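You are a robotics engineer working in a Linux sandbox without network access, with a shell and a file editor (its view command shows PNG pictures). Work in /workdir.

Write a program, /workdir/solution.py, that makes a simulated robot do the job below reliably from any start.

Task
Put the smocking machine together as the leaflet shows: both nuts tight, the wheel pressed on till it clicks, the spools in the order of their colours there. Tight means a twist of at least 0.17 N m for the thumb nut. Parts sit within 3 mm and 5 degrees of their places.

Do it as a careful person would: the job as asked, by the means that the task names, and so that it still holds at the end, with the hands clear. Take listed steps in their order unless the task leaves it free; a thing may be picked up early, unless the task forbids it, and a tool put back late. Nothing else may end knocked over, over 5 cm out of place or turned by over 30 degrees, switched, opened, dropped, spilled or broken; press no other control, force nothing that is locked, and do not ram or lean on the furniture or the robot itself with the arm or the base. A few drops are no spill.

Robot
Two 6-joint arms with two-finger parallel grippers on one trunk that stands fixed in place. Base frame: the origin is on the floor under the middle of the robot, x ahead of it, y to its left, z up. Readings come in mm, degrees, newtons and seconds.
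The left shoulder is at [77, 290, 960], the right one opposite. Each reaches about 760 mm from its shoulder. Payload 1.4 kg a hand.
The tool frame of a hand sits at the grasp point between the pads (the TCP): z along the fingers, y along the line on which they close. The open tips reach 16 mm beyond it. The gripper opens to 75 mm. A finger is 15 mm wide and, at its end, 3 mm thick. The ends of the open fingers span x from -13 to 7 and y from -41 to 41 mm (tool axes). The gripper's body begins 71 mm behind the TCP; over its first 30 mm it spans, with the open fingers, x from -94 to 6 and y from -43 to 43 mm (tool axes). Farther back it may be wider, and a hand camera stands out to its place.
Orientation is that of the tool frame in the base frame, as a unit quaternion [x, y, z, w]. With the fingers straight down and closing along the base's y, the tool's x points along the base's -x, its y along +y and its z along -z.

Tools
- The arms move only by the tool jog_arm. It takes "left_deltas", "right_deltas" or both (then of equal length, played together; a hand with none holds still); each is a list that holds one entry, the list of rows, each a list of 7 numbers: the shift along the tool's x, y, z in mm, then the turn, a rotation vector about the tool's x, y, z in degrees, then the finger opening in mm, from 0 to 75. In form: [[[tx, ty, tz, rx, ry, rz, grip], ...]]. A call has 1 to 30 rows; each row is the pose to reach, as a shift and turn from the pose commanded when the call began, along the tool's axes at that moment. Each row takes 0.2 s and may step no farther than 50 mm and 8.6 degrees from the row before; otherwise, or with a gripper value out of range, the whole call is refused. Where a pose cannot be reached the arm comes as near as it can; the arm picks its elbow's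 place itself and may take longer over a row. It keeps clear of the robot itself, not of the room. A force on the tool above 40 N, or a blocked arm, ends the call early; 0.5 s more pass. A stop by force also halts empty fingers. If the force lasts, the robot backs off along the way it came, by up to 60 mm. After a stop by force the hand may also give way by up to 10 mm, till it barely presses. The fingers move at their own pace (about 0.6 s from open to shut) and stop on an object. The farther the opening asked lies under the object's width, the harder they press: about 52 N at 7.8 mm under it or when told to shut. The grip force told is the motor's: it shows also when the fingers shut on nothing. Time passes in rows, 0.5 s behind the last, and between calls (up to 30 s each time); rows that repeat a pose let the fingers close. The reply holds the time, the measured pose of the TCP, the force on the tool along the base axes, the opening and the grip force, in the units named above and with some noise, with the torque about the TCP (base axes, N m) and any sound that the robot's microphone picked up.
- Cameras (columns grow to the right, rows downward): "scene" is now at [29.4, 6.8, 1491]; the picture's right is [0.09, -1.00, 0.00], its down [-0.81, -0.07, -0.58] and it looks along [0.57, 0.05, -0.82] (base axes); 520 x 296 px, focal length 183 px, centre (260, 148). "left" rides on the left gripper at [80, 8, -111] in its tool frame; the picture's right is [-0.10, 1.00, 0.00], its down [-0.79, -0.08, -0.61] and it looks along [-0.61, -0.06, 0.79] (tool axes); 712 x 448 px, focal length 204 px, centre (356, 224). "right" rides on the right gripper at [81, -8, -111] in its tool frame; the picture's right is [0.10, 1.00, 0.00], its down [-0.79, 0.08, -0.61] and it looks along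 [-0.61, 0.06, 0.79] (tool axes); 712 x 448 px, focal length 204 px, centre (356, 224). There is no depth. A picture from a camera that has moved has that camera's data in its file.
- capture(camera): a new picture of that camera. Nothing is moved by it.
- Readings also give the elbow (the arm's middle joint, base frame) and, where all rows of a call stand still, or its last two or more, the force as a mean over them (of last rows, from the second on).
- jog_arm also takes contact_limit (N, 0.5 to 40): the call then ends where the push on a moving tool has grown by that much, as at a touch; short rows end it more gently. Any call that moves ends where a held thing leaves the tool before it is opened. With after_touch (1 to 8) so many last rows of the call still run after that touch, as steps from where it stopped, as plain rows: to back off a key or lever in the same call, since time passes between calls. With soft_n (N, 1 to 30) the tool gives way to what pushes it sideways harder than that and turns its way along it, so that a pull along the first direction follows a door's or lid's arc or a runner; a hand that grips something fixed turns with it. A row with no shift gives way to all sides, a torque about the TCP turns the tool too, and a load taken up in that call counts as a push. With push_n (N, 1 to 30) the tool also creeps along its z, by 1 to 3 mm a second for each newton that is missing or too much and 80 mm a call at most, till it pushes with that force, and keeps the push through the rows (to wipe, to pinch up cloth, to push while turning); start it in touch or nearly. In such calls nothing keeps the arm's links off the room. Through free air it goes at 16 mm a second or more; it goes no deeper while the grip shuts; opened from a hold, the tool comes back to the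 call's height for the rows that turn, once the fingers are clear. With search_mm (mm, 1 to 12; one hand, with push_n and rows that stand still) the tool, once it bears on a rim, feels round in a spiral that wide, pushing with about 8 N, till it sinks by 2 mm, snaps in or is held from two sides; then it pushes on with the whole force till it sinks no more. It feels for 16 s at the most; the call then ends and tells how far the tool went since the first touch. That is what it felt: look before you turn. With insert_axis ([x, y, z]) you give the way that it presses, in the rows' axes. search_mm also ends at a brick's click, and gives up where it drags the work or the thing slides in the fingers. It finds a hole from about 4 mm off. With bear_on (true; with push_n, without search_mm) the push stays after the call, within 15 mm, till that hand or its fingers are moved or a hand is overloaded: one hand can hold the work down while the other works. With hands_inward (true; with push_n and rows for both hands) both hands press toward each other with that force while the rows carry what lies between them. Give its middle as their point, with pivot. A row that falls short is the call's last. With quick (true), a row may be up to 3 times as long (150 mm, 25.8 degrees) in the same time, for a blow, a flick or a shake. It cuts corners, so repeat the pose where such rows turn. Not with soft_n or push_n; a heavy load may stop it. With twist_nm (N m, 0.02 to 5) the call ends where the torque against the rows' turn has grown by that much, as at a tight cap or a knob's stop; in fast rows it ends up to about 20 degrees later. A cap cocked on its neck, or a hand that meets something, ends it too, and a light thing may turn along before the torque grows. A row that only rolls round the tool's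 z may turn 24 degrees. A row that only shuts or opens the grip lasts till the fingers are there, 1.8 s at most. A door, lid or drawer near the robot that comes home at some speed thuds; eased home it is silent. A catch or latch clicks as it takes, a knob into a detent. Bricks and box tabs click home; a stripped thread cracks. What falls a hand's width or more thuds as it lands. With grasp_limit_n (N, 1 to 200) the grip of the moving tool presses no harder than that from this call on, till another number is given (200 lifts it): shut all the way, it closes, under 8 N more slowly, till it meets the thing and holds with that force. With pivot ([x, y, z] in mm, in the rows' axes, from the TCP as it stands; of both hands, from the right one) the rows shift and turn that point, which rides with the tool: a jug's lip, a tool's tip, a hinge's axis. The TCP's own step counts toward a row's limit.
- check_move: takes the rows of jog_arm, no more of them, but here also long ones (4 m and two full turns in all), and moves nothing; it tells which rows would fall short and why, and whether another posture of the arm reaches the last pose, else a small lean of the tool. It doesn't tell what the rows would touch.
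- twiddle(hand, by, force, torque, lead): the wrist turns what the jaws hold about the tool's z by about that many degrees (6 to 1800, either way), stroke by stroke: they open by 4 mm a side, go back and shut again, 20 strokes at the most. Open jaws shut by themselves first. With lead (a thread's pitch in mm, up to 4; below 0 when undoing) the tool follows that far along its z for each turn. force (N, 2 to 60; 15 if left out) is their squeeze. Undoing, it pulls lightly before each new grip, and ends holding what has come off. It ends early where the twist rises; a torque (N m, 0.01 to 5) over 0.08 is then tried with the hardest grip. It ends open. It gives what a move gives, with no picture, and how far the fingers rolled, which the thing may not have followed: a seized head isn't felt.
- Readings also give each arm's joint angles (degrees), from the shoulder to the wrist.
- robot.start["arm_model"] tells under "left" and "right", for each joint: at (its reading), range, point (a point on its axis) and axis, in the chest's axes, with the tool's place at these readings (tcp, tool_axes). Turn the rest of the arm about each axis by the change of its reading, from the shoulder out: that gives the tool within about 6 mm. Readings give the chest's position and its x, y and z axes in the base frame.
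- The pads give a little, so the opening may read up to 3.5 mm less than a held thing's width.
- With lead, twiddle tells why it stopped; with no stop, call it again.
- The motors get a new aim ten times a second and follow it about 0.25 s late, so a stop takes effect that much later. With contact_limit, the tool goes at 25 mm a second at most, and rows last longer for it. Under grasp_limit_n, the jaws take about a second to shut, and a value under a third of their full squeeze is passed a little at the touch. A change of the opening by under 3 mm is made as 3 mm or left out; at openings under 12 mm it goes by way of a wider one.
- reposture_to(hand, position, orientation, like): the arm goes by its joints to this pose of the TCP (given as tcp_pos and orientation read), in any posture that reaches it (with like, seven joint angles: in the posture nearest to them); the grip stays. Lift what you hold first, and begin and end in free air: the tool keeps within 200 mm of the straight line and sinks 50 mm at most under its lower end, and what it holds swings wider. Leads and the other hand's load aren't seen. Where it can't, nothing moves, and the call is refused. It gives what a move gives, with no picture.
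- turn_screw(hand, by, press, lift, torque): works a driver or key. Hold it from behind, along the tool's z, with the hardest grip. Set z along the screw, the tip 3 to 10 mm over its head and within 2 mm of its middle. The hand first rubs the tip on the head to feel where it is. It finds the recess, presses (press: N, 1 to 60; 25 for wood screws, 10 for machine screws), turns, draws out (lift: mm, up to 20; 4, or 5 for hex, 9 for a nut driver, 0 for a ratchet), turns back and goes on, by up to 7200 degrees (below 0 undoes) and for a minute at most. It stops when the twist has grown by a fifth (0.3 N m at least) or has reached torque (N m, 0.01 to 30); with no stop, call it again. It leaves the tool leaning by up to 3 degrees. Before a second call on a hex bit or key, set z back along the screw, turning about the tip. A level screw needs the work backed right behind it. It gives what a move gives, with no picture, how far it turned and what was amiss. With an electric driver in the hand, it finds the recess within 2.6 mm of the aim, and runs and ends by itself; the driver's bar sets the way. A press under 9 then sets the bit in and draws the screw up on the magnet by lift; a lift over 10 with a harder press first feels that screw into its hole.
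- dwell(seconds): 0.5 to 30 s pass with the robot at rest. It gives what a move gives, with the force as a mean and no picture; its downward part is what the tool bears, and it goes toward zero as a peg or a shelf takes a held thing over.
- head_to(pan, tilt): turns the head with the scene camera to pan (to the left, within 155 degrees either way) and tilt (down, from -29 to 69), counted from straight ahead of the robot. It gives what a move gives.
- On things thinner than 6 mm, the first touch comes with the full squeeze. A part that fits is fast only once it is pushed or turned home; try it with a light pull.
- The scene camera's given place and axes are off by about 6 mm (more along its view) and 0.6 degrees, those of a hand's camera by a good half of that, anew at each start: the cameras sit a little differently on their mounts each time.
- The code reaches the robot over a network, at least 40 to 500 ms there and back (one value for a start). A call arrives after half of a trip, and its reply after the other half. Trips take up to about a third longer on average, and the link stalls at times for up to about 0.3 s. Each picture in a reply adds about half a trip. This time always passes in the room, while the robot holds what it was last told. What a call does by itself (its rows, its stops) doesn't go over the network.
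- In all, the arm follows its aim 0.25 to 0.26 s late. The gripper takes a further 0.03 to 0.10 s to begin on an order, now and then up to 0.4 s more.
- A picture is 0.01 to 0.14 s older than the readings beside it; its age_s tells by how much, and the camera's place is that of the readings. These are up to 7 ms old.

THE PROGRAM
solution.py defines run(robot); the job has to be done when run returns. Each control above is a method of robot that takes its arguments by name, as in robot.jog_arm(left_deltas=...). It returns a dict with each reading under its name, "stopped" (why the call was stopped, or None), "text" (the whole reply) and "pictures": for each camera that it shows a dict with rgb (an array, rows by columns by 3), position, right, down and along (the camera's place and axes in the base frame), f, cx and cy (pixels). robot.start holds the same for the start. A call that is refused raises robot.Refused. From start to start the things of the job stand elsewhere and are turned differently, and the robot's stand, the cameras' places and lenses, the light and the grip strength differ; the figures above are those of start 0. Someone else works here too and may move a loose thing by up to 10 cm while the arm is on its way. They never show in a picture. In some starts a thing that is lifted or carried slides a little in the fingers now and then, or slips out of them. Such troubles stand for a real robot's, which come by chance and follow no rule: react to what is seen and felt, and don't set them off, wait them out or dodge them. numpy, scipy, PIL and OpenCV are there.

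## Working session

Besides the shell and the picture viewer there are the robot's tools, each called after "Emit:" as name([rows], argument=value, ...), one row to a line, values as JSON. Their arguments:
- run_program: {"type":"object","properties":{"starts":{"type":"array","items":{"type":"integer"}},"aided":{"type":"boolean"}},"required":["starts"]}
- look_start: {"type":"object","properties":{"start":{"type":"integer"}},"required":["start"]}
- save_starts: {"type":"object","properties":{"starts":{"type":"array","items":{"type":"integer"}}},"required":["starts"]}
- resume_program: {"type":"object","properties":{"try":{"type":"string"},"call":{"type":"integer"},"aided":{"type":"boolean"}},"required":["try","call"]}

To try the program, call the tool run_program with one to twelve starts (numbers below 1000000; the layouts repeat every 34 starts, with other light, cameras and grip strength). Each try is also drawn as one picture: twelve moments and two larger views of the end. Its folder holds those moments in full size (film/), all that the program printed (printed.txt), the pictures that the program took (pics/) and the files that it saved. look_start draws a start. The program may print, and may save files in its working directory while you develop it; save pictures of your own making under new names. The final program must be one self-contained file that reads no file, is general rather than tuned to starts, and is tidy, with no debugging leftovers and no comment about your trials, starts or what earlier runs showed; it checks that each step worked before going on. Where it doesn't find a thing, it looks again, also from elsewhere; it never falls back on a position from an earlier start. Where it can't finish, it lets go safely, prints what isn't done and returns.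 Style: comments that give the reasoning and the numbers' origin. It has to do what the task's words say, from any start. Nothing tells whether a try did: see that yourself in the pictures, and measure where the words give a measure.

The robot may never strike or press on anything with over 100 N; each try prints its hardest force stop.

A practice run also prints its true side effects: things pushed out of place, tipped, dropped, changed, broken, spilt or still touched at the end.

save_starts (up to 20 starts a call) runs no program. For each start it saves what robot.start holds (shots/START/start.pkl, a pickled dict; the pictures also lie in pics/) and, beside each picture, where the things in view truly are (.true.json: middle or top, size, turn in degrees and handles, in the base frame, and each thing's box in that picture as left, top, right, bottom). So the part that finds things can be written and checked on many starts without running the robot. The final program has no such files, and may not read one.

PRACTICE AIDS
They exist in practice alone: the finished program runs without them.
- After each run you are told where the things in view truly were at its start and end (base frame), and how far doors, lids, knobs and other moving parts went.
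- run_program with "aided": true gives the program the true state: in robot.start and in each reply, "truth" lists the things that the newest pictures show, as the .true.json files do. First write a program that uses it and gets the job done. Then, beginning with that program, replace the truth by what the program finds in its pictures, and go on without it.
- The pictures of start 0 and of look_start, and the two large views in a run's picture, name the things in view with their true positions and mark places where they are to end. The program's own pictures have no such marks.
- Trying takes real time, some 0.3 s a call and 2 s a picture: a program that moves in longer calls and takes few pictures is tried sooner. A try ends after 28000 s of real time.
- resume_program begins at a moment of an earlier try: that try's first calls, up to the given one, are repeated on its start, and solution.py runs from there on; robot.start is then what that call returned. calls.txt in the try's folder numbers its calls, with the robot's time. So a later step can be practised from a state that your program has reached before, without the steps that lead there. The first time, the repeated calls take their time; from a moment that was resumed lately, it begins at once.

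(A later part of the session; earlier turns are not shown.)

```bash
cd /workdir && cat src/i_plan.py src/j_carry.py src/k_seat.py dev/job1.py dev/boot.py solution.py dev/harness.py
```

```text
from h_board import *
# ----------------------------------------------------------------------------
# Choosing the arm and the grasp, and the stops on the way where one grasp does not serve both ends
# ----------------------------------------------------------------------------

# From the wrist's pitch joint to the fingertips. A push along this line does not bend the soft wrist.
STIFF_LINE = unit([44, 0, 256])
HOVER = 12.0  # mm over a part from which it is looked at
PICK_ROOM, RELEASE_ROOM = 8.0, 5.0  # mm by which the fingers open past a part's width, at the least


class Station:
    """A pose in which a part is taken or left, and what each way of holding it there costs (inf: can't be done).
    way: the line along which it comes and goes; care: how much a stiff push along that line matters."""

    def __init__(self, kind, T, way=Z * 30, room=PICK_ROOM, care=1.0, allowed=None):
        self.kind, self.T, self.way, self.room, self.care, self.allowed = kind, T, way, room, care, allowed
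        self.tools = (T @ kind.alike)[:, None] @ kind.grasps  # by likeness of the part and by grasp
        self.costs, self.checked = None, False

    def rate(self, arms, relief):
        self.costs = np.full((len(arms), *self.tools.shape[:2]), np.inf)
        likely = (self.tools[..., 2, 2] < -0.35) & (np.abs(self.tools[..., 2, 1]) < 0.55)
        if self.allowed:
            likely &= self.allowed(self.tools)
        like, grasp = np.nonzero(likely)
        tools = self.tools[like, grasp]
        clear = self.clearance(relief, tools, grasp, rough=True) >= 0
        like, grasp, tools = like[clear], grasp[clear], tools[clear]
        off_line = np.degrees(np.arccos(np.clip(-(tools[:, :3, :3] @ STIFF_LINE) @ unit(self.way), -1, 1)))
        cost = self.kind.costs[grasp] / 2 + self.care * (off_line / 40) ** 2 + 12 * tools[:, 2, 1] ** 2
        over = tools.copy()
        over[:, 2, 3] += self.rise(tools) + HOVER
        for costs, arm in zip(self.costs, arms):
            q = arm.joints(np.array([tools, shifted(tools, self.way), over]))
            left = spare(q).min(0)
            # The straighter the elbow, the more the hand scatters toward and away from the shoulder.
            strain = (np.maximum(22 - left, 0) / 12) ** 2 + self.care * (np.maximum(70 - q[0, :, 2], 0) / 40) ** 2
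            costs[like, grasp] = np.where(left > 2, cost + strain, np.inf)
        return self

    def rise(self, tools):
        """How far the fingertips have to rise to be level with the part's top."""
        return apply(self.T, self.kind.corners)[:, 2].max() - apply(tools, [TIP_MIDDLE])[..., 0, 2]

    def clearance(self, relief, tools, grasp, **options):
        """The fingers sweep from the part's width out to the opening that lets it in."""
        clearance = np.zeros(len(tools))
        for width in np.unique(self.kind.widths[grasp]):
            for some in np.array_split(np.flatnonzero(self.kind.widths[grasp] == width), len(tools) // 200 + 1):
                clearance[some] = np.min([HAND_CLOUD.clearance(relief, tools[some], width + more, **options)
                                          for more in (0, self.room)], axis=0)
        return clearance

    def check(self, relief):
        """Strikes out what the rough check let through, and marks down what passes narrowly."""
        like, grasp = np.nonzero(np.isfinite(self.costs).any(0))
        tools = self.tools[like, grasp]
        roomy = self.clearance(relief, tools, grasp, wider=3) >= 0
        like, grasp, tools = like[~roomy], grasp[~roomy], tools[~roomy]
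        self.costs[:, like, grasp] += np.where(self.clearance(relief, tools, grasp) >= 0, 0.7, np.inf)
        self.checked = True
        return self


class Move:
    """One carry: the arm, the grasp's number, and the part's pose (of its likenesses) at both ends."""

    def __init__(self, arms, start, end):
        total = start.costs.min(1) + end.costs.min(1)
        k, self.grasp = np.unravel_index(total.argmin(), total.shape)
        self.arm, self.cost, self.end = arms[k], total.min(), end
        self.taken, self.left = (s.T @ s.kind.alike[s.costs[k, :, self.grasp].argmin()] for s in (start, end))


def free_spots(thing, relief, arms):
    """Level places on the mat with room all round the part: the best for each arm, and the best for both."""
    x, y = np.meshgrid(np.arange(-170, 110, 10.0), np.arange(-380, 381, 10.0))
    spots = np.c_[x.ravel(), y.ravel(), np.full(x.size, MAT)]
    radius = int(np.linalg.norm(np.ptp(thing.kind.corners, axis=0)) / 2)
    inside = ((spots[:, :2] > BOARD[0] + radius + 12) & (spots[:, :2] < BOARD[1] - radius - 12)).all(1)
    crowding = sum(relief.height(spots, radius + room) > MAT + 1 for room in (8, 16, 25, 40, 60))
    spots, crowding = spots[inside & (crowding < 5)], crowding[inside & (crowding < 5)]
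    # An arm has the widest choice of postures some 380 mm from its shoulder.
    reach = [np.abs(np.linalg.norm((spots - apply(arm.site, shoulder(arm.side)))[:, :2], axis=1) - 380) for arm in arms]
    return [spots[k] for k in {(r + 30 * crowding).argmin() for r in reach + [np.max(reach, axis=0)] if len(r)}]


def stops(thing, relief, arms):
    """Stations at which the part may be put down on the way. It may be let go leaning a little, and drops flat."""
    kind = thing.kind
    for spot, rest in itertools.product(free_spots(thing, relief, arms), kind.rests):
        turns = 1 if kind.round and abs(rest[2, 2]) > 0.9 else 12 if len(kind.flips) > 1 else 24
        for k in range(turns):
            yield Station(kind, kind.resting(rot(Z, 15 * k) @ rest, *spot), care=1.5).rate(arms, relief)


def next_move(thing, goal, arms, relief):
    """The first carry of the cheapest series, of three at most, that brings the part to the goal station."""
    start = Station(thing.kind, thing.T).rate(arms, relief).check(relief)
    goal.rate(arms, relief).check(relief)
    direct, extra = Move(arms, start, goal), 9.0  # what one more carry costs
    if direct.cost < extra + 3:
        return direct
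    between = list(stops(thing, relief, arms))
    while between:
        first, last = (s.costs.min(1).ravel() for s in (start, goal))
        costs = np.array([s.costs.min(1).ravel() for s in between])
        to, onward = (costs + first).min(1) + extra, (costs + last).min(1)
        second = (costs + onward[:, None]).min(0) + extra
        totals = np.array([to + onward, to + (costs + second).min(1)])
        hops, k = np.unravel_index(totals.argmin(), totals.shape)
        if totals.min() >= direct.cost:
            break
        series = [k, (costs + costs[k] + onward[:, None]).min(1).argmin()][:hops + 1]
        if all(between[n].checked for n in series):
            move = Move(arms, start, between[k])
            move.cost = totals.min()
            return move
        for n in series:
            if not between[n].checked:
                between[n].check(relief)
    if not np.isfinite(direct.cost):
        raise Trouble("no grasp brings the %s to its place" % thing.kind.name)
    return direct
from i_plan import *
# ----------------------------------------------------------------------------
# Taking and holding a part
# ----------------------------------------------------------------------------


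def sight(arm, thing, doubt=3.0):
    """Looks at a part that lies still, and corrects its place. False if it is not about where it was thought."""
    view = arm.look()
    if not view.located:
        return False
    others = [arm.world.board] + arm.world.standing(but=thing)
    information = belief((doubt, doubt, 0.15), (0.4, 0.4, 2 * doubt))
    spreads = (5, 3.5, 2.5, 1.5, 1, 0.8) if doubt > 1.5 else (2, 1.4, 1, 0.8)
    fit = fit_thing([view], thing.kind.shape, thing.T, thing.T, information, others, spreads)
    trace("sight", thing.kind.name, "%.2f %d" % (fit.share, fit.found), gap(fit.T, thing.T))  # DEV
    arm.robot.show(view, [(thing.kind.shape, fit.T)], others)  # DEV
    if fit.share < 0.45:
        return False
    thing.T = fit.T
    return True


def between_pads(grasp, planned):
    """The pose in the tool frame that shut pads give to a part at `grasp`: they centre it and turn it flat to
    them. `planned` is the tool's pose in the part's frame, which tells the faces that they meet."""
    middle = apply(grasp @ planned, TIP_MIDDLE)
    grasp = turned(grasp, middle, swing(grasp[:3, :3] @ planned[:3, 1], Y))
    return shifted(grasp, -Y * middle[1])


def pads(tool):
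    """What the pads tell of the pose of a part between them, as an information matrix."""
    return belief((1e3, 0.1, 1e3), (0.15, 1e3, 0.15), tool)


def take(arm, thing, move):
    """Goes to the part, looks at it from just above, grips it, and notes how it lies in the hand."""
    kind, relief = thing.kind, arm.world.relief(but=thing)
    planned, width = kind.grasps[move.grasp], kind.widths[move.grasp]
    thing.T = move.taken
    tool = thing.T @ planned
    opening = next((width + room for room in (20, 16, 12) if width + room <= FULL_OPENING
                    and HAND_CLOUD.clearance(relief, tool, width + room + 3) >= 0), width + PICK_ROOM)
    back = unit(Z - tool[:3, 1] * tool[2, 1])  # upward, square to the line on which the fingers close
    above = apply(thing.T, kind.corners)[:, 2].max() - apply(tool, TIP_MIDDLE)[2]
    arm.travel(arm.joints(shifted(tool, back * (above + HOVER))).clip(*JOINT_RANGE.T), opening)
    if not sight(arm, thing) or norm(thing.T[:3, 3] - move.taken[:3, 3]) > 5:
        raise Trouble("the %s is not where it was" % kind.name)
    arm.slide(shifted(thing.T @ planned, back * (above + 4)))
    if not sight(arm, thing, 1.0):
        raise Trouble("the %s is not where it was" % kind.name)
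    tool = thing.T @ planned
    arm.slide(shifted(tool, back * 2.5), 5.0)
    for _ in range(3):
        arm.steer(tool)
        miss = gap(arm.tool(), tool)
        trace("  at part", miss)  # DEV
        if norm(miss[:3]) < 1.0:
            break
    arm.set_fingers(0.0)
    trace("  width", arm.width, width, arm.force)  # DEV
    if not -4.5 < arm.width - width < 1.5:
        arm.set_fingers(opening)
        arm.slide(shifted(arm.tool(), back * (above + 10)))
        raise Trouble("the fingers did not get hold of the %s" % kind.name)
    arm.thing, thing.held = thing, True
    arm.grasp = between_pads(inv(arm.tool()) @ thing.T, planned)
    # The part still stands on its support, which fixes its distance from the camera better than its size does.
    view = arm.look()
    tool = view.T @ inv(arm.mount)
    prior = tool @ between_pads(inv(tool) @ thing.T, planned)
    fit = fit_thing([view], kind.shape, prior, prior, belief((1.5, 1.5, 0.2), 1.0) + pads(tool), [arm.world.board] + arm.world.standing(), (2, 1.4, 1, 0.8))
    trace("  held", "%.2f %d" % (fit.share, fit.found), gap(fit.T, prior), gap(fit.T, thing.T))  # DEV
    arm.robot.show(view, [(kind.shape, fit.T)], [arm.world.board])  # DEV
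    arm.grasp = inv(tool) @ fit.T
    arm.load = kind.weight


def lift(arm):
    """Draws the held part straight up until it is clear of what it stood in."""
    cloud = apply(arm.tool() @ arm.grasp, arm.thing.kind.cloud)
    arm.slide(shifted(arm.tool(), Z * (6 - min(arm.world.relief().clearance(cloud, 3), 0))), 4.0)


def check_hold(arm):
    """Looks at the board and at the held part, which may have slid in the fingers."""
    view = arm.look()
    tool = view.T @ inv(arm.mount)
    prior = tool @ arm.grasp
    others = [arm.world.board] + arm.world.standing()
    fit = fit_thing([view], arm.thing.kind.shape, prior, prior, belief(0.6, 1.5) + pads(tool), others, (3, 2, 1.4, 1, 0.8))
    trace("  hold", "%.2f %d" % (fit.share, fit.found), gap(inv(tool) @ fit.T, arm.grasp), arm.width, arm.force)  # DEV
    arm.robot.show(view, [(arm.thing.kind.shape, fit.T)] + arm.world.landmarks(), [], fit.T)  # DEV
    arm.grasp = inv(tool) @ fit.T
    return view


def release(arm):
    """Takes the strain off the held part, lets go of it and draws the fingers up past it."""
    thing, tool, relief = arm.thing, arm.tool(), arm.world.relief()
    opening = next((arm.width + room for room in (16, 12, 9) if arm.width + room <= FULL_OPENING
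                    and HAND_CLOUD.clearance(relief, tool, arm.width + room + 2) >= 0), arm.width + RELEASE_ROOM + 1)
    arm.load = 0.0
    arm.send([arm.neutral(arm.q)] * 2)
    thing.T, thing.held, arm.thing = arm.tool() @ arm.grasp, False, None
    arm.set_fingers(opening)
    above = apply(thing.T, thing.kind.corners)[:, 2].max() - apply(tool, TIP_MIDDLE)[2]
    arm.slide(shifted(tool, unit(Z - tool[:3, 1] * tool[2, 1]) * (above + 10)), 5.0)


def push(arm, T, foot, force, radius=0.0, turn=0.0, way=-Z):
    """Brings the held part to the pose T and bears on along `way` with `force`, while the hand circles by `radius`
    and turns to and fro by `turn`, so that the part's point `foot` finds its way. Returns the step from T to where
    the part has got."""
    tool = T @ inv(arm.grasp)
    at = apply(arm.grasp, foot)
    goal = arm.nearly(tool, at)
    count = 2 + int(norm(gap(tool, arm.tool())[:3]) / 4)
    aims = arm.commands(np.linspace(arm.q, goal, count + 1)[1:])[0]
    press = arm.give(goal, way * force, at=at)
    aims.append(aims[-1] + press / 2)
    slopes, centre = arm.slopes(goal, at), arm.neutral(goal) + press
    if radius:
        for k in range(1, 14):
            circling = radius * rot(way, 60 * k) @ np.roll(way, 1)
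            step = min(k / 4, 1, (14 - k) / 4) * np.r_[circling, way * turn * np.sin(k * np.pi / 2)]
            aims.append(centre + np.linalg.solve(slopes, step))
    arm.send(aims + [centre] * 2)
    now = arm.tool() @ arm.grasp
    return np.r_[apply(now, foot) - apply(T, foot), gap(now, T)[3:]]
push_down = push  # DEV
from j_carry import *
# ----------------------------------------------------------------------------
# Fitting a part into its place from above
# ----------------------------------------------------------------------------


class Place:
    """Where a part belongs. rims: the heights over that pose at which it has to find its way into or onto
    something; foot: the point of it that does so first; stir: the radius (mm) in which it feels for the way."""

    def __init__(self, kind, T, rims, foot, stir):
        self.kind, self.T, self.rims, self.foot, self.stir = kind, T, rims, np.array(foot, float), stir


def seat(arm, T, place, short=0.0):
    foot = apply(inv(T), place.foot)

    def over(height, offset=0 * Z):
        return shifted(T, Z * height + offset) @ inv(arm.grasp)

    arm.travel(arm.joints(over(place.rims[0] + 12)))
    check_hold(arm)
    for rim in place.rims:
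        for offset in np.array([0 * X, 0 * X, X, -X, Y, -Y, 2 * X, -2 * X]) * 1.2:
            arm.slide(over(rim + 3, offset), 4.0)
            check_hold(arm)
            for _ in range(3):
                arm.steer(over(rim + 2.5, offset), apply(arm.grasp, foot))
                miss = apply(arm.tool() @ arm.grasp, foot) - place.foot - offset
                trace("  over", miss, gap(arm.tool() @ arm.grasp, T)[3:])  # DEV
                if norm(miss[:2]) < 0.7:
                    break
            got = push_down(arm, shifted(T, Z * (rim - 2) + offset), foot, 3.0, place.stir, place.stir / 4)
            trace("  rim", rim, offset, got, arm.force)  # DEV
            if got[2] < 0.3:
                break
        else:
            raise Trouble("the %s does not go in" % place.kind.name)
    for stir in (0, place.stir, place.stir):
        got = push_down(arm, shifted(T, Z * short), foot, 3.0, stir)
        trace("  seat", got, arm.force)  # DEV
        if got[2] < 1.2:
            break
from boot import *
from k_seat import *
D=CHEEK_FOOT+34
PL=[Place(CHEEK,pose((25,y,CHEEK_FOOT)),(12,),(25,y,CHEEK_FOOT),3) for y in (-85,85)]
PL+=[Place(DRIVE_ROLLER,pose((25,0,D),LYING),(35,),(25,0,D),0)]
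PL+=[Place(BLOCK,pose((25,y,D+13)),(27,),(25,y,D+6),3) for y in (-85,85)]
PL+=[Place(TOP_ROLLER,pose((25,0,D+26),LYING),(9,),(25,0,D+26),0)]
PL+=[Place(STRAP,pose((25,y,D+37.3)),(17.5,7.7),(41.5,y,D+33),3) for y in (-85,85)]
def home(a):
    q=backward(a.side,P((330,400*a.side,950),0,0))
    if np.abs(a.q-q).max()>8: a.travel(q)
def do(r,arms,w,pl,f=None):
    for k in range(3):
        try: return (f or do1)(r,arms,w,pl)
        except Trouble as e:
            print('TROUBLE',e)
            for a in arms:
                if a.thing:
                    if a.width>3: raise
                    a.thing.held=False; a.thing=None; a.load=0
                home(a)
            rep=r.capture(camera='scene'); B=board_of(truth(r.s))
            for t in w.things:
                if not t.fitted:
                    c=[thing_of(u,B) for u in rep['truth'] if KINDS.get(u['name']) is t.kind]
                    c=min(c,key=lambda u:norm(u.T[:3,3]-t.T[:3,3]))
                    if norm(c.T[:3,3]-t.T[:3,3])>2: print('moved',t.kind.name,t.T[:3,3],c.T[:3,3]); t.T=c.T
def do1(r,arms,w,pl):
    th=min([t for t in w.things if t.kind is pl.kind and not t.fitted],key=lambda t:norm(t.T[:3,3]-pl.T[:3,3]))
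    while True:
        goal=Station(pl.kind,pl.T,Z*(pl.rims[0]+12),RELEASE_ROOM,4.0)
        m=next_move(th,goal,arms,w.relief(th)); a=m.arm
        print('=====',pl.kind.name,pl.T[:3,3],a.name,m.cost,'call',r.n)
        for b in arms:
            if b is not a: home(b)
        take(a,th,m); lift(a); check_hold(a)
        if m.end is goal: break
        a.travel(a.joints(shifted(m.left,Z*8)@inv(a.grasp))); check_hold(a)
        print(push_down(a,m.left,0*Z,2)); release(a); sight(a,th)
    seat(a,m.left,pl); release(a)
    view=a.look()
    f=fit_thing([view],th.kind.shape,m.left,m.left,belief((1.5,1.5,1),2),[w.board]+w.standing(th),(3,2,1.4,1,.8))
    r.show(view,[(th.kind.shape,f.T)],[w.board]+w.standing(th))
    print('SEATED %.2f'%f.share,gap(f.T,m.left),'released',gap(th.T,m.left))
    th.T=m.left; th.fitted=True; th.landmark=True
    tr=[t for t in r.truth or [] if KINDS.get(t['name']) is th.kind]
    print([(t['centre'],t['yaw'],t['tilt']) for t in tr])
from truthlib import *
from j_carry import *
from harness import Rec
def P(p,az,t): return pose(p,rot(Z,az)@rot(Y,-t)@DOWN)
def park(a): a.travel(backward(a.side,P((330,400*a.side,950),0,0)))
def boot(r,s):
    arms=[Arm(r,h) for h in ('left','right')]
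    for a in arms: a.follow(np.linspace(a.q,backward(a.side,P((330,400*a.side,950),0,0)),10))
    v=View(r.capture(camera='scene')['pictures']['scene'])
    B=find_board(v); w=World(inv(B)); tr=truth(s); w.things=things_of(tr,board_of(tr))
    for a in arms: a.site,a.world=w.site,w
    for a in arms:
        s=a.side
        a.travel(a.joints(P((-110,170*s,880),-25*s,5)))
        a.find_mount(); a.set_fingers(75.)
        a.look()
        for T in (P((-60,100*s,860),-20*s,30),P((-50,130*s,850),-60*s,15),P((-50,200*s,870),30*s,10)):
            q=a.joints(T)
            if spare(q)>0: a.travel(q); a.look()
        park(a)
    return arms,w
def checkpoint(r,name,state):
    pickle.dump((r.n,state),open('ck_%s.pkl'%name,'wb')); print('CHECKPOINT',name,r.n)
def restore(robot,run,name):
    import glob
    n,state=pickle.load(open(glob.glob('/workdir/runs/%03d_*/ck_%s.pkl'%(run,name))[0],'rb'))
    r=Rec(robot,n)
    for a in state[0]: a.robot=r
    for t in state[1].things: t.kind={k.name:k for k in KINDS.values()}[t.kind.name]
    state[1].board=(board_shape(),np.eye(4))
    return r,state
import sys; sys.path[:0]=['/workdir/src','/workdir/dev']
from job1 import *
import time
LOOK=np.array([-np.sin(np.radians(15)),0,np.cos(np.radians(15))])
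def viewpoint(arm,spot,height=872):
    best=None
    for az,t in itertools.product(range(-90,91,15),(-15,-5,5,15,30)):
        R=rot(Z,az)@rot(Y,-t)@DOWN; ray=R@LOOK; off=R@arm.mount[:3,3]
        eye=spot-ray*(height+off[2]-spot[2])/-ray[2]
        q=arm.joints(pose(eye-off,R))
        c=((t+5)/20)**2+(q[5]/50)**2+(max(25-spare(q),0)/10)**2
        if spare(q)>3 and (best is None or c<best[0]): best=(c,q,az,t)
    return best
def run(robot):
    r=Rec(robot); t0=time.time(); views=[]
    try:
        arms=[Arm(r,h) for h in ('left','right')]
        for a in arms: a.follow(np.linspace(a.q,backward(a.side,P((330,400*a.side,950),0,0)),10))
        r.head_to(pan=0,tilt=52)
        v=View(r.capture(camera='scene')['pictures']['scene']); views.append(v)
        B=find_board(v); w=World(inv(B)); v.T=w.site@v.told
        w.things=[Thing(CHEEK,pose((50,y,751))) for y in (215,285)]+[Thing(DRIVE_ROLLER,pose((0,-250,766.8),LYING)),Thing(TOP_ROLLER,pose((70,-250,766.8),LYING)),Thing(WHEEL,pose((-123.7,-320,773.3),LYING))]
        for a in arms: a.site,a.world=w.site,w
        for a in arms:
            s=a.side
            a.travel(a.joints(P((-110,170*s,880),-25*s,5)))
            a.find_mount(); a.set_fingers(75.)
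            views.append(a.look())
            spots=[(-150,60),(20,60),(20,250),(20,440),(-150,440),(-150,250)] if s>0 else [(-150,-130),(-150,-330),(30,-330),(20,-130)]
            for x,y in spots:
                b=viewpoint(a,np.array([x,y,MAT]))
                if b is None: print('no view',x,y); continue
                a.travel(b[1]); views.append(a.look())
            if s<0:
                for T in (P((70,-30,915),0,50),P((50,-60,915),15,45)):
                    q=a.joints(T)
                    if spare(q)>0: a.travel(q); views.append(a.look()); break
                else: print('no leaflet view')
            park(a)
        print('clock',r.last['clock'],'real',time.time()-t0,t0)
    finally:
        for v in views: v.maps={}; del v.light,v.tone
        pickle.dump(views,open('views.pkl','wb')); r.save()
import sys,pickle,time,traceback,os
import numpy as np
class Rec:
    """wraps robot: counts calls, records them"""
    def __init__(s,robot,n0=0):
        s._r=robot; s.start=robot.start; s.Refused=robot.Refused; s.n=n0; s.log=[]; s.truth=robot.start.get('truth'); s.notes=[]; s.last=dict(robot.start)
    def __getattr__(s,name):
        if name.startswith('_'): raise AttributeError(name)
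        f=getattr(s._r,name)
        def call(**k):
            s.n+=1
            try: r=f(**k)
            except s.Refused as e:
                s.log.append((s.n,name,k,{'refused':str(e)})); raise
            q=dict(r)
            if q.get('pictures'): q['pictures']={c:{a:b for a,b in p.items() if a!='rgb'} for c,p in q['pictures'].items()}
            s.log.append((s.n,name,k,q)); s.last.update(r)
            if r.get('truth'): s.truth=r['truth']
            return r
        return call
    def __getstate__(s): return {'n':s.n}
    def __setstate__(s,d): s.__dict__.update(d)
    def save(s):
        pickle.dump((s.log,s.notes),open('log.pkl','wb'))
    def show(s,view,things,others=(),T=None,r=56):
        from util import overlay,label
        import cv2
        T=things[0][1] if T is None else T
        c=things[0][0].corners(); c=T[:3,:3]@((c.min(0)+c.max(0))/2)+T[:3,3]
        im=label(overlay(view,things,3,others=others,around=(c,r)),s.n)
        cv2.imwrite('dbg_%03d_%d.png'%(s.n,len([f for f in os.listdir('.') if f.startswith('dbg_%03d'%s.n)])),im)
```

```bash
cd /workdir && cat runs/023_start7/solution.py && echo ------- && cat runs/024_start7/solution.py && echo ------- && cat dev/truthlib.py dev/data.py dev/u6.py dev/util.py dev/t31.py
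```

```text
import sys; sys.path[:0]=['/workdir/src','/workdir/dev']
from job1 import *
def run(robot):
    r,(arms,w)=restore(robot,18,'s2'); r.s=7
    try: main(r,arms,w)
    finally: r.save()
def main(r,arms,w):
    do(r,arms,w,PL[6]); do(r,arms,w,None,nut)
def nut(r,arms,w,_):
    T=pose((41.5,-85,835.5))
    th=min([t for t in w.things if t.kind is NUT],key=lambda t:norm(t.T[:3,3]-T[:3,3]))
    goal=Station(NUT,T,Z*20,RELEASE_ROOM,4.0)
    m=next_move(th,goal,arms,w.relief(th)); a=m.arm; print(a.name,m.cost,m.end is goal)
    take(a,th,m); lift(a); check_hold(a)
    over=lambda h: shifted(m.left,Z*h)@inv(a.grasp)
    a.travel(a.joints(over(20))); check_hold(a); a.slide(over(12)); check_hold(a)
    foot=apply(a.grasp,-6.7*Z)
    for k in range(3):
        a.steer(over(11.5),foot); g=gap(a.tool()@a.grasp,m.left); print(g)
        if norm(g[:2])<.6: break
    print('push',push_down(a,shifted(m.left,Z*6.7),-6.7*Z,3,2.5),a.force)
    release(a); th.T=shifted(T,Z*6.6)
    def tool(az,t=15): return pose(th.T[:3,3]+Z*(-1.0),rot(Z,az)@rot(Y,-t)@DOWN)@pose(-TIP_MIDDLE)
    A0,A1=85,-55
    a.travel(a.joints(shifted(tool(A0),Z*15)),36); a.look(); a.slide(tool(A0))
    t0=time.time()
    for k in range(27):
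        F=15 if k<22 else (8,25,35,45,58)[k-22]
        v=a.look(); oth=[w.board]+w.standing(th)
        f=fit_thing([v],NUT.shape,th.T,th.T,belief((1,1,1),1.0),oth,(3,2,1.4,1,.8))
        if k%5==0: r.show(v,[(NUT.shape,f.T)],oth)
        t=max([t for t in r.truth if t['name']=='thumb nut'],key=lambda t:t['centre'][2])
        miss=gap(a.tool(),tool(A0))
        if norm(miss[:3])>1.5: a.steer(tool(A0))
        path=a.joints(np.array([tool(z) for z in np.linspace(A0,A1,50)]))
        s=np.linspace(0,1,27)[1:]; s=s*s*(3-2*s); path=np.array([np.interp(s*49,np.arange(50),j) for j in path.T]).T
        a.load=-2
        aims=a.commands(path)[0]
        rep=a.send([a.aim]+aims+aims[-1:]*2,0.0,grasp_limit_n=F)
        at=apply(inv(a.tool()),th.T[:3,3]); J=a.slopes(a.q,at); dq=np.linalg.solve(J,np.r_[0,0,0,0,0,-1.])
        tq=((a.aim-a.droop-a.q)*STIFFNESS)@dq
        print(k,F,'see %.2f'%f.share,f.T[:3,3]-T[:3,3],t['centre'],t['yaw'],t['tilt'],'miss',miss[:3],'end',gap(a.tool(),tool(A1))[[0,1,2,5]],'tq %.2f'%tq,a.moment[2],a.force,rep['right_grip_force'],a.width,[v for k,v in rep.items() if 'sound' in k])
        th.T=shifted(th.T,Z*(max(th.T[2,3]-140/360,835.5)-th.T[2,3]))
        a.load=0
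        aims=a.commands(path[::-1].tolist()[1:]+[a.joints(tool(A0))])[0]
        a.send([a.aim]+aims+aims[-1:],36.0)
    print(time.time()-t0,rep['clock'])
    a.slide(shifted(a.tool(),Z*20)); a.look()
import time
-------
import sys; sys.path[:0]=['/workdir/src','/workdir/dev']
from job1 import *
def run(robot):
    r,(arms,w)=restore(robot,18,'s2'); r.s=7
    try: do(r,arms,w,None,wheel)
    finally: r.save()
def wheel(r,arms,w,_):
    T=pose((25,-106,D),LYING); L=arms[0]
    th=[t for t in w.things if t.kind is WHEEL][0]; roller=[t for t in w.things if t.kind is DRIVE_ROLLER][0]
    goal=Station(WHEEL,T,-Y*25,RELEASE_ROOM,1.0)
    m=next_move(th,goal,arms[1:],w.relief(th)); a=m.arm; print(a.name,m.cost,m.end is goal)
    take(a,th,m); lift(a); check_hold(a)
    over=lambda h: shifted(m.left,-Y*h)@inv(a.grasp)
    def st(tag,rep=None):
        check_hold(a); t={t['name']:t['centre'] for t in r.truth}
        print('ST',tag,gap(a.tool()@a.grasp,m.left),t.get('hand wheel'),t.get('drive roller'),t.get('smocking machine base'),a.force,L.force,rep and [x for x in rep['text'].split('\n') if not x.startswith(('left','right','chest','head','clock'))])
    a.travel(a.joints(over(26))); st('far'); a.slide(over(18)); st('near')
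    foot=-6.9*Z
    for k in range(3):
        a.steer(over(16.5),apply(a.grasp,foot)); g=gap(a.tool()@a.grasp,m.left); print(g)
        if norm(g[[0,2]])<.6: break
    for h in (11,8,4):
        print(push(a,shifted(m.left,-Y*h),foot,3,2.5,0,Y)); st('push%d'%h)
    corner=np.array([TIP_FRONT,0,TIP])
    back=lambda d: pose((25,94+d,D),rot(Z,90)@rot(Y,35)@DOWN)@pose(-corner)
    print('left',L.joints(back(0)))
    L.travel(L.joints(back(20)),0.); L.look(); L.slide(back(10)); L.look(); L.steer(back(7),corner)
    print('left at',gap(L.tool(),back(0)))
    for F in (2,6,10,14,18,22,26,30):
        qs=[L.nearly(back(0),corner),a.nearly(over(0),apply(a.grasp,0*Z))]
        aims=[L.neutral(qs[0])+L.give(qs[0],-Y*F,at=corner),a.neutral(qs[1])+a.give(qs[1],Y*F,at=apply(a.grasp,0*Z))]
        rows={}
        for b,aim in zip(arms,aims): rows.update(b.rows(list(np.linspace(b.aim,aim,6)[1:])+[aim]*2,b.opening))
        rep=r.jog_arm(**rows); why=[b.moved(rep,aim) for b,aim in zip(arms,aims)]
        st(F,rep); print('   left',gap(L.tool(),back(0)),why)
        if 'click' in rep['text'] or any(why): break
    aims=[b.neutral(b.q) for b in arms]; rows={}
    for b,aim in zip(arms,aims): rows.update(b.rows(list(np.linspace(b.aim,aim,6)[1:])+[aim]*2,b.opening))
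    rep=r.jog_arm(**rows); why=[b.moved(rep,aim) for b,aim in zip(arms,aims)]; st('relaxed',rep)
    L.slide(back(15)); release(a); a.look()
-------
import sys; sys.path[:0]=['/workdir/src','/workdir/dev']
import json,pickle
from i_plan import *
from h_leaflet import *
np.set_printoptions(precision=2,suppress=True,linewidth=190)
KINDS={'slotted cheek':CHEEK,'bearing block':BLOCK,'top strap':STRAP,'drive roller':DRIVE_ROLLER,'top roller':TOP_ROLLER,'gathering spool':SPOOL,'thumb nut':NUT,'hand wheel':WHEEL}
def truth(s):
    T={}
    for c in ('scene','left','right'):
        for t in json.load(open(f'/workdir/shots/{s%34}/pics/000_{c}.true.json'))['things']: T[(t['name'],tuple(t['centre']))]=t
    return list(T.values())
def board_of(tr):
    c=[t for t in tr if t['name']=='top roller'][0]['centre']; return pose((c[0]-70,c[1]+250,0))
def thing_of(t,B):
    k=KINDS[t['name']]; p=apply(inv(B),t['centre']); yaw=t['yaw']+90; tilt=t['tilt']
    if k is CHEEK: return Thing(k,pose((p[0],p[1],751)))
    if k is DRIVE_ROLLER: return Thing(k,pose((p[0],-250,766.8),LYING))
    if k is TOP_ROLLER: return Thing(k,pose((p[0],p[1],766.8),LYING))
    if k is WHEEL: return Thing(k,pose((-123.5,-320,772.7),LYING))
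    R=rot(Z,yaw)@rot(X,tilt)
    return Thing(k,pose(p,R))
def things_of(tr,B): return [thing_of(t,B) for t in tr if t['name'] in KINDS]
from truthlib import *
from util import *
import glob
def views_of(folder):
    vs=pickle.load(open(folder+'/views.pkl','rb')); out=[]
    for u in vs:
        v=View(dict(rgb=u.rgb,right=u.told[:3,0],down=u.told[:3,1],along=u.told[:3,2],position=u.told[:3,3],f=u.f,cx=u.centre[0]+.5,cy=u.centre[1]+.5))
        v.T,v.riders,v.located=u.T,u.riders,getattr(u,'located',False); out.append(v)
    return out
def truth_of(folder):
    T={}
    for n,name,k,q in pickle.load(open(folder+'/log.pkl','rb'))[0]:
        for t in q.get('truth') or []: T[(t['name'],tuple(t['centre']))]=t
    return list(T.values())
FOLD={int(f.split('start')[-1]):f for f in sorted(glob.glob('/workdir/runs/02[56]_start*'))}
def world_of(s):
    tr=truth(s); B=board_of(tr); w=World(inv(B)); th=things_of(tr,B)
    w.things=[t for t in th if t.kind in (CHEEK,DRIVE_ROLLER,TOP_ROLLER,WHEEL)]
    return w,[t for t in th if t not in w.things]
def setup(s):
    vs=views_of(FOLD[s]); w,th=world_of(s); v=vs[0]
    v.T=locate_camera(v,w.bodies(),v.T,belief(15,1.0)).T
    T=find_leaflet(v); T=fit_thing(vs[1:],LEAFLET,T,T,belief((10,10,2),(.5,.5,3)),w.bodies(),(6,4,3,2,1.4,1,.8)).T
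    w.scenery=[(LEAFLET,T)]
    return vs[1:],w,th
from data import *
import time
out={}
for s in map(int,sys.argv[1:]):
    vs,w,th=setup(s); t0=time.time()
    for t in th:
        n=Thing(t.kind,np.eye(4)); n.lost=True; w.things.append(n)
    place_lost(vs,w); line=''
    for t in th:
        c=[u for u in w.things if u.kind is t.kind and not u.lost]; u=min(c,key=lambda u:norm(u.T[:3,3]-t.T[:3,3]))
        line+=' %s%.1f%s'%(t.kind.name.split()[-1][:2],norm(u.T[:3,3]-t.T[:3,3]),'L'*u.leaning)
    print(s,line,'%.0fs'%(time.time()-t0),flush=True)
    v=vs[-1]; T=w.scenery[0][1]; v.leaflet=fit_thing([v],LEAFLET,T,T,belief(2,.5),spreads=(2,1.4,1,.8)).T
    out[s]=(w.things,drawn_colours(v))
pickle.dump(out,open('/tmp/pl%s.pkl'%sys.argv[1],'wb'))
import sys,json,glob,pickle,os
sys.path.insert(0,'/workdir/src'); sys.path.insert(0,'/workdir')
from e_view import *
np.set_printoptions(precision=2,suppress=True,linewidth=170)
def loadpic(f):
    d=json.load(open(f[:-4]+'.json')); d['rgb']=cv2.imread(f)[...,::-1].copy(); return d
def load(f): return View(loadpic(f))
def overlay(v,things,sc=3,crop=None,others=(),around=None,color=(0,255,255)):
    im=cv2.resize(v.rgb[...,::-1],None,fx=sc,fy=sc,interpolation=cv2.INTER_CUBIC)
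    if things:
        p,t,w=v.edges(things,others); uv=(v.project(p)[0]+0.5)*sc-0.5
        for a in np.round(uv).astype(int): im[a[1],a[0]]=color
    if around is not None:
        c=v.project(np.array(around[0],float))[0]; r=around[1]
        x0=int(np.clip(c[0]-r,0,v.size[0]-2*r));y0=int(np.clip(c[1]-r,0,v.size[1]-2*r)); crop=(x0,y0,x0+2*r,y0+2*r)
    if crop: im=im[int(crop[1]*sc):int(crop[3]*sc),int(crop[0]*sc):int(crop[2]*sc)]
    return np.ascontiguousarray(im[::-1,::-1] if v.size[0]==712 else im)
def sheet(ims,cols,out='/tmp/a.png'):
    H=max(i.shape[0] for i in ims);W=max(i.shape[1] for i in ims)
    R=-(-len(ims)//cols); M=np.zeros((R*H,cols*W,3),np.uint8)
    for k,i in enumerate(ims): M[k//cols*H:k//cols*H+i.shape[0],k%cols*W:k%cols*W+i.shape[1]]=i
    cv2.imwrite(out,M)
def label(im,t):
    im=np.ascontiguousarray(im); cv2.putText(im,str(t),(3,14),0,.5,(0,0,0),3); cv2.putText(im,str(t),(3,14),0,.5,(0,255,255),1); return im
def ortho(v,o,e1,e2,r1,r2,sc=5,grid=10):
    """picture on the plane o+a*e1+b*e2; a to the right, b up"""
    a=np.arange(r1[0],r1[1],1/sc); b=np.arange(r2[1],r2[0],-1/sc)
    P=np.array(o,float)+a[None,:,None]*np.array(e1)+b[:,None,None]*np.array(e2)
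    uv=v.project(P)[0].astype('f4')
    im=cv2.remap(v.rgb[...,::-1].copy(),uv[...,0],uv[...,1],cv2.INTER_CUBIC)
    if grid:
        for g in np.arange(np.ceil(r1[0]/grid)*grid,r1[1],grid):
            i=int(round((g-r1[0])*sc)); im[::4,min(i,im.shape[1]-1)]=(255,255,0); cv2.putText(im,'%d'%g,(i+1,im.shape[0]-3),0,.35,(0,255,255))
        for g in np.arange(np.ceil(r2[0]/grid)*grid,r2[1],grid):
            i=int(round((r2[1]-g)*sc)); im[min(i,im.shape[0]-1),::4]=(255,255,0); cv2.putText(im,'%d'%g,(1,i-2),0,.35,(0,255,255))
    return im
def rough_rider(v,h,w=75):
    s=1 if h=='left' else -1
    CAM=pose((80.5,8*s,-110),Rotation.from_matrix(np.array([[-.0975*s,.995,0],[-.787,-.077*s,-.612],[-.609,-.06*s,.791]]).T).as_matrix())
    g=Shape()
    for k in (1,-1):
        g.solids.append(Solid([(x,k*(w/2+y),z) for x,y,z in [(9,-1,18),(-14,-1,18),(9,5,18),(-14,5,18),(10,-1,-75),(-90,-1,-75),(10,28,-60),(-90,28,-75),(10,28,-80)]]))
    g.box((-94,-48,-200),(0,48,-68),False)
    v.riders=[(g,inv(CAM))]
    return CAM
def coarse_cam(v,things,turn=7,step=1.0,blur=3,others=(),top=4,shift=8):
    p,t,w=v.edges(things,others)
    k=max(1,len(p)//400); p,t,w=p[::k],t[::k],w[::k]
    g=np.arange(-turn,turn+.01,step); W=np.array(list(itertools.product(g,g,g)))
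    W=W[np.linalg.norm(W,axis=1)<=turn]
    Rs=Rotation.from_rotvec(W,degrees=True).as_matrix()
    c=v.T[:3,3]
    sc=np.concatenate([v.match((p-c)@R+c,t@R,w,blur) for R in np.array_split(Rs,max(1,len(Rs)//200))])
    out=[];T0=v.T.copy()
    for i in np.argsort(-sc):
        if all(norm(W[i]-W[j])>2.5*step for j in out): out.append(i)
        if len(out)==top: break
    fits=[fit_camera(v,things,nudge(T0,np.r_[0,0,0,W[i]]),T0,belief(shift,5),others,spreads=(6,4,2.5,1.5,1,.8)) for i in out]
    f=max(fits,key=lambda f:f.found); v.T=f.T
    return f
from truthlib import *
import time
from types import SimpleNamespace as NS
def tiltof(T): return 'az%d t%d s%d'%(heading(-T[:3,0]+T[:3,2]*0),np.degrees(np.arcsin(-T[2,0])),np.degrees(np.arcsin(T[2,1])))
D=CHEEK_FOOT+34
for s in map(int,sys.argv[1:]):
    tr=truth(s); B=board_of(tr); w=World(inv(B)); w.things=things_of(tr,B)
    rb=NS(start=pickle.load(open(f'/workdir/shots/{s}/start.pkl','rb')))
    arms=[Arm(rb,h) for h in ('left','right')]
    for a in arms: a.site,a.world=w.site,w
    G=[(CHEEK,pose((25,-85,CHEEK_FOOT)),25),(CHEEK,pose((25,85,CHEEK_FOOT)),25),(DRIVE_ROLLER,pose((25,0,D),LYING),55),(BLOCK,pose((25,-85,D+13)),40),(BLOCK,pose((25,85,D+13)),40),
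       (TOP_ROLLER,pose((25,0,D+26),LYING),30),(STRAP,pose((25,-85,D+37.3)),25),(STRAP,pose((25,85,D+37.3)),25),(NUT,pose((41.5,-85,D+48.5)),20),(NUT,pose((41.5,85,D+48.5)),20),(WHEEL,pose((25,-106,D),LYING),0)]+[(SPOOL,pose((-47,y,780)),30) for y in PIN_Y]
    print('==',s,B[:2,3])
    for k,T,up in G:
        c=[t for t in w.things if t.kind is k and not t.fitted]
        if not c: continue
        th=min(c,key=lambda t:norm(t.T[:3,3]-T[:3,3])); t0=time.time(); out=''
        for n in range(4):
            try:
                goal=Station(k,T,Z*up if up else -Y*25,RELEASE_ROOM,4.0 if up else 1.0)
                m=next_move(th,goal,arms,w.relief(th))
            except Trouble as e: out+=' FAIL'; break
            g=k.grasps[m.grasp]
            out+=' | %s c%.1f [%s]->[%s] d%.1f'%(m.arm.name[0],m.cost,tiltof(m.taken@g),tiltof(m.left@g),k.costs[m.grasp])
            th.T=m.left
            if m.end is goal: break
            out+=' at %s'%m.left[:3,3].round()
        th.T=T; th.fitted=True
        print('%-8s'%k.name[-6:],out,'%.1fs'%(time.time()-t0))
```

```bash
cd /workdir && ls runs && ls runs/024_start7 | head -50 && cat runs/024_start7/printed.txt | tail -40 && cat tab.py v.py && cat shots/7/pics/*scene*.true.json | head -c 5000
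```

```text
002_start1
004_start0
005_start0
006_start5
007_start7
008_start41
009_start7
010_start7
011_start7
012_start7
013_start7
014_start7
015_start7
016_start7
017_start7
018_start7
019_start7
020_start7
021_start7
022_start7
023_start7
024_start7
025_start1
025_start21
025_start23
025_start3
026_start10
026_start12
026_start13
026_start15
026_start17
026_start18
026_start19
026_start25
026_start26
026_start32
026_start6
026_start8
calls.txt
dbg_112_0.png
dbg_114_0.png
dbg_120_0.png
dbg_122_0.png
dbg_124_0.png
dbg_126_0.png
dbg_131_0.png
dbg_133_0.png
dbg_135_0.png
dbg_143_0.png
dbg_145_0.png
dbg_147_0.png
dbg_149_0.png
dbg_151_0.png
dbg_153_0.png
dbg_155_0.png
dbg_157_0.png
dbg_159_0.png
film
film.png
log.pkl
pics
printed.txt
solution.py
travel [ 0.04 -0.   -0.36  0.52 -0.2  -0.06] [ 1.  1.  1. -1. -1.  1.] [-2.1  1.1  3.3]
look left 0.73 2044 [ 0.8   0.37 -1.    0.35  0.03  0.15]
look left 0.70 1908 [-0.11  0.36 -0.66  0.13 -0.    0.05]
left at [-0.24  8.11 -1.43  0.21  0.01 -0.05]
look right 0.81 2346 [-0.28 -0.51 -0.29 -0.11  0.1  -0.04]
  hold 0.91 184 [ 0.01  0.02  0.   -0.01  0.    0.01] 42.5 [-0.02 -4.33 -0.12]
ST 2 [ 0.74 -2.13  0.96  0.43 -0.22 -0.13] [486.0, -208.0, 787.0] [485.0, -106.0, 787.0] [460.0, -100.0, 768.0] [-0.02 -4.33 -0.12] [-3.45  3.55  1.45] []
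   left [ 1.19  1.25  2.18  0.29 -0.38 -0.22] [None, None]
look right 0.81 2338 [ 0.16 -0.54 -0.08 -0.08  0.   -0.09]
  hold 0.91 182 [-0.01  0.01  0.05 -0.01  0.01  0.01] 42.5 [-1.42 -6.64  1.66]
ST 6 [ 0.6  -2.02  0.89  0.2  -0.26 -0.09] [486.0, -208.0, 787.0] [485.0, -106.0, 787.0] [460.0, -100.0, 768.0] [-1.42 -6.64  1.66] [-4.12  4.88  1.72] []
   left [ 0.12  1.57 -0.02  0.75 -0.13 -0.09] [None, None]
look right 0.81 2344 [-0.4  -0.89  0.39 -0.08 -0.05 -0.08]
  hold 0.91 182 [-0.05  0.01  0.06 -0.   -0.01  0.  ] 42.5 [-6.16 -6.52  2.82]
ST 10 [ 0.9  -1.79  0.63 -0.31  0.03  0.2 ] [486.0, -208.0, 787.0] [485.0, -106.0, 787.0] [460.0, -100.0, 768.0] [-6.16 -6.52  2.82] [0.7  6.24 1.56] []
   left [-1.98  0.93 -0.87  1.29  0.12 -0.21] [None, None]
look right 0.81 2337 [ 0.02 -0.87 -0.37 -0.04  0.04 -0.12]
  hold 0.91 182 [-0.01  0.02  0.01  0.    0.01 -0.  ] 42.5 [  4.37 -13.7    2.16]
ST 14 [ 0.7  -1.76  0.86 -0.41 -0.24  0.23] [486.0, -208.0, 787.0] [485.0, -106.0, 787.0] [460.0, -100.0, 768.0] [  4.37 -13.7    2.16] [-7.52 10.99  2.21] []
   left [-0.67  0.65 -1.56  1.57 -0.09 -0.2 ] [None, None]
look right 0.80 2324 [ 0.12 -0.9   0.25 -0.07 -0.09 -0.11]
  hold 0.91 180 [-0.    0.   -0.02 -0.   -0.01  0.  ] 42.5 [ -5.97 -12.72   5.06]
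ST 18 [ 0.8  -1.62  0.74 -0.83 -0.2   0.41] [486.0, -208.0, 787.0] [485.0, -106.0, 787.0] [460.0, -100.0, 768.0] [ -5.97 -12.72   5.06] [-6.75 12.55  0.65] []
   left [-2.96  0.29 -3.59  1.91  0.13 -0.34] [None, None]
look right 0.80 2329 [-0.   -0.87 -0.1  -0.03 -0.03 -0.11]
  hold 0.91 180 [ 0.01 -0.   -0.01 -0.01  0.02  0.01] 42.5 [  4.07 -18.65   5.14]
ST 22 [ 0.83 -1.58  0.84 -0.87 -0.36  0.43] [486.0, -207.0, 787.0] [485.0, -106.0, 787.0] [460.0, -100.0, 768.0] [  4.07 -18.65   5.14] [-6.3  14.06  0.98] []
   left [-3.22  0.6  -3.45  2.36  0.18 -0.41] [None, None]
look right 0.79 2291 [ 0.03 -1.15 -0.29 -0.22 -0.09 -0.14]
  hold 0.91 182 [ 0.03 -0.   -0.14 -0.01 -0.07  0.01] 42.5 [ -4.73 -19.43   6.17]
ST 26 [ 0.82 -0.55  1.47 -1.66 -0.51  0.85] [486.0, -207.0, 787.0] [486.0, -106.0, 788.0] [460.0, -100.0, 768.0] [ -4.73 -19.43   6.17] [ 1.28  9.86 -0.94] ['heard: snap']
   left [-8.39 -3.86 -4.2   2.61  0.65 -1.11] [None, None]
look right 0.79 2290 [ 0.03 -0.87  0.28 -0.07 -0.15 -0.1 ]
  hold 0.89 179 [ 0.15 -0.01 -0.33 -0.01 -0.12  0.02] 42.5 [ -2.04 -21.93   7.77]
ST 30 [ 0.82 -0.74  1.6  -1.84 -0.53  0.85] [486.0, -207.0, 787.0] [485.0, -106.0, 788.0] [460.0, -99.0, 768.0] [ -2.04 -21.93   7.77] [ 0.15 13.36 -0.23] []
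   left [-9.05 -3.96 -4.92  2.67  0.75 -1.14] [None, None]
look right 0.79 2291 [ 0.19 -0.94 -0.09  0.07  0.17 -0.17]
  hold 0.88 176 [ 0.01  0.01 -0.2  -0.   -0.03  0.  ] 42.5 [ 0.39 -1.7  -0.89]
ST relaxed [ 0.87 -1.24  2.07 -1.84 -0.45  0.65] [486.0, -207.0, 787.0] [485.0, -106.0, 787.0] [460.0, -99.0, 768.0] [ 0.39 -1.7  -0.89] [-6.57  2.89  0.57] []
look right 0.79 2170 [-0.45 -0.07  0.38  0.   -0.01  0.06]
import json,sys,pickle
for s in range(34):
    try:
        T={}
        for c in ('scene','left','right'):
            for t in json.load(open(f'shots/{s}/pics/000_{c}.true.json'))['things']:
                T[(t['name'],tuple(t['centre']))]=t
    except Exception as e: continue
    print('==',s,len(T))
    out={}
    for (n,c),t in T.items():
        out.setdefault(n,[]).append('(%d,%d,%d y%d%s)'%(*c,t['yaw'],' T%d'%t['tilt'] if t['tilt'] and 'roller' not in n and 'wheel' not in n else ''))
    print('; '.join(n.split()[-1][:5]+' '+''.join(v) for n,v in out.items()))
import sys,cv2,numpy as np
# v.py out scale file[:x0,y0,x1,y1] ...   (hand pictures are shown upright)
out=sys.argv[1]; sc=float(sys.argv[2]); ims=[]
cols=None
for a in sys.argv[3:]:
    if a.startswith('c='): cols=int(a[2:]); continue
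    f,*c=a.split(':')
    im=cv2.imread(f)
    if im.shape[1]==712: im=im[::-1,::-1]
    if c:
        x0,y0,x1,y1=map(int,c[0].split(',')); im=im[y0:y1,x0:x1]
    ims.append(cv2.resize(im,None,fx=sc,fy=sc,interpolation=cv2.INTER_CUBIC))
cols=cols or (1 if len(ims)==1 else 2)
H=max(i.shape[0] for i in ims);W=max(i.shape[1] for i in ims)
R=-(-len(ims)//cols); M=np.zeros((R*H,cols*W,3),np.uint8)
for k,i in enumerate(ims): M[k//cols*H:k//cols*H+i.shape[0],k%cols*W:k%cols*W+i.shape[1]]=i
cv2.imwrite(out,M)
{"time_s": 0.0, "things": [{"name": "slotted cheek", "centre": [510.0, 185.0, 793.0], "size": [12.0, 50.0, 85.0], "yaw": -90.0, "tilt": 0, "foot_top_z": [751.0, 836.0], "box": [205, 116, 212, 135]}, {"name": "bearing block", "centre": [389.0, 179.0, 756.0], "size": [19.0, 22.0, 14.0], "yaw": -164.0, "tilt": 0, "foot_top_z": [749.0, 763.0]}, {"name": "top strap", "centre": [255.0, 134.0, 744.0], "size": [15.0, 50.0, 9.0], "yaw": -17.0, "tilt": 0, "foot_top_z": [740.0, 749.0], "box": [213, 186, 227, 193]}, {"name": "slotted cheek", "centre": [510.0, 115.0, 793.0], "size": [12.0, 50.0, 85.0], "yaw": -90.0, "tilt": 0, "foot_top_z": [751.0, 836.0], "box": [223, 115, 229, 135]}, {"name": "bearing block", "centre": [510.0, 270.0, 756.0], "size": [19.0, 22.0, 14.0], "yaw": 30.0, "tilt": 0, "foot_top_z": [749.0, 763.0]}, {"name": "top strap", "centre": [373.0, 61.0, 753.0], "size": [15.0, 50.0, 9.0], "yaw": -20.0, "tilt": 0, "foot_top_z": [749.0, 758.0], "box": [233, 155, 246, 163]}, {"name": "drive roller", "centre": [460.0, -360.0, 767.0], "size": [25.0, 25.0, 207.0], "yaw": 180.0, "tilt": 90, "foot_top_z": [754.0, 780.0], "box": [319, 131, 365, 139]}, {"name": "top roller", "centre": [530.0, -350.0, 767.0], "size": [25.0, 25.0, 188.0], "yaw": 180.0, "tilt": 90, "foot_top_z": [754.0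, 780.0], "box": [321, 118, 356, 125]}, {"name": "gathering spool", "centre": [510.0, 34.0, 764.0], "size": [24.0, 23.0, 30.0], "yaw": 101.0, "tilt": 0, "foot_top_z": [749.0, 779.0], "box": [243, 124, 249, 133]}, {"name": "gathering spool", "centre": [384.0, 280.0, 764.0], "size": [24.0, 23.0, 30.0], "yaw": 41.0, "tilt": 0, "foot_top_z": [749.0, 779.0], "box": [179, 153, 188, 162]}, {"name": "gathering spool", "centre": [330.0, 50.0, 764.0], "size": [24.0, 23.0, 30.0], "yaw": -90.0, "tilt": 0, "foot_top_z": [749.0, 779.0], "box": [238, 163, 245, 172]}, {"name": "gathering spool", "centre": [306.0, 203.0, 764.0], "size": [24.0, 23.0, 30.0], "yaw": -90.0, "tilt": 0, "foot_top_z": [749.0, 779.0], "box": [197, 171, 205, 180]}, {"name": "gathering spool", "centre": [410.0, 222.0, 764.0], "size": [24.0, 23.0, 30.0], "yaw": -76.0, "tilt": 0, "foot_top_z": [749.0, 779.0], "box": [195, 147, 203, 155]}, {"name": "thumb nut", "centre": [360.0, -255.0, 756.0], "size": [25.0, 24.0, 14.0], "yaw": -135.0, "tilt": 0, "foot_top_z": [749.0, 763.0], "box": [315, 155, 322, 162]}, {"name": "thumb nut", "centre": [313.0, -181.0, 756.0], "size": [25.0, 24.0, 14.0], "yaw": -173.0, "tilt": 0, "foot_top_z": [749.0, 763.0], "box": [299, 167, 306, 174]}, {"name": "hand wheel", "centre": [336.0, -420.0, 773.0], "size": [44.0, 44.0, 16.0], "yaw": 180.0, "tilt": 90, "foot_top_z": [749.0, 796.0], "box": [359, 155, 369, 166]}]}
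```

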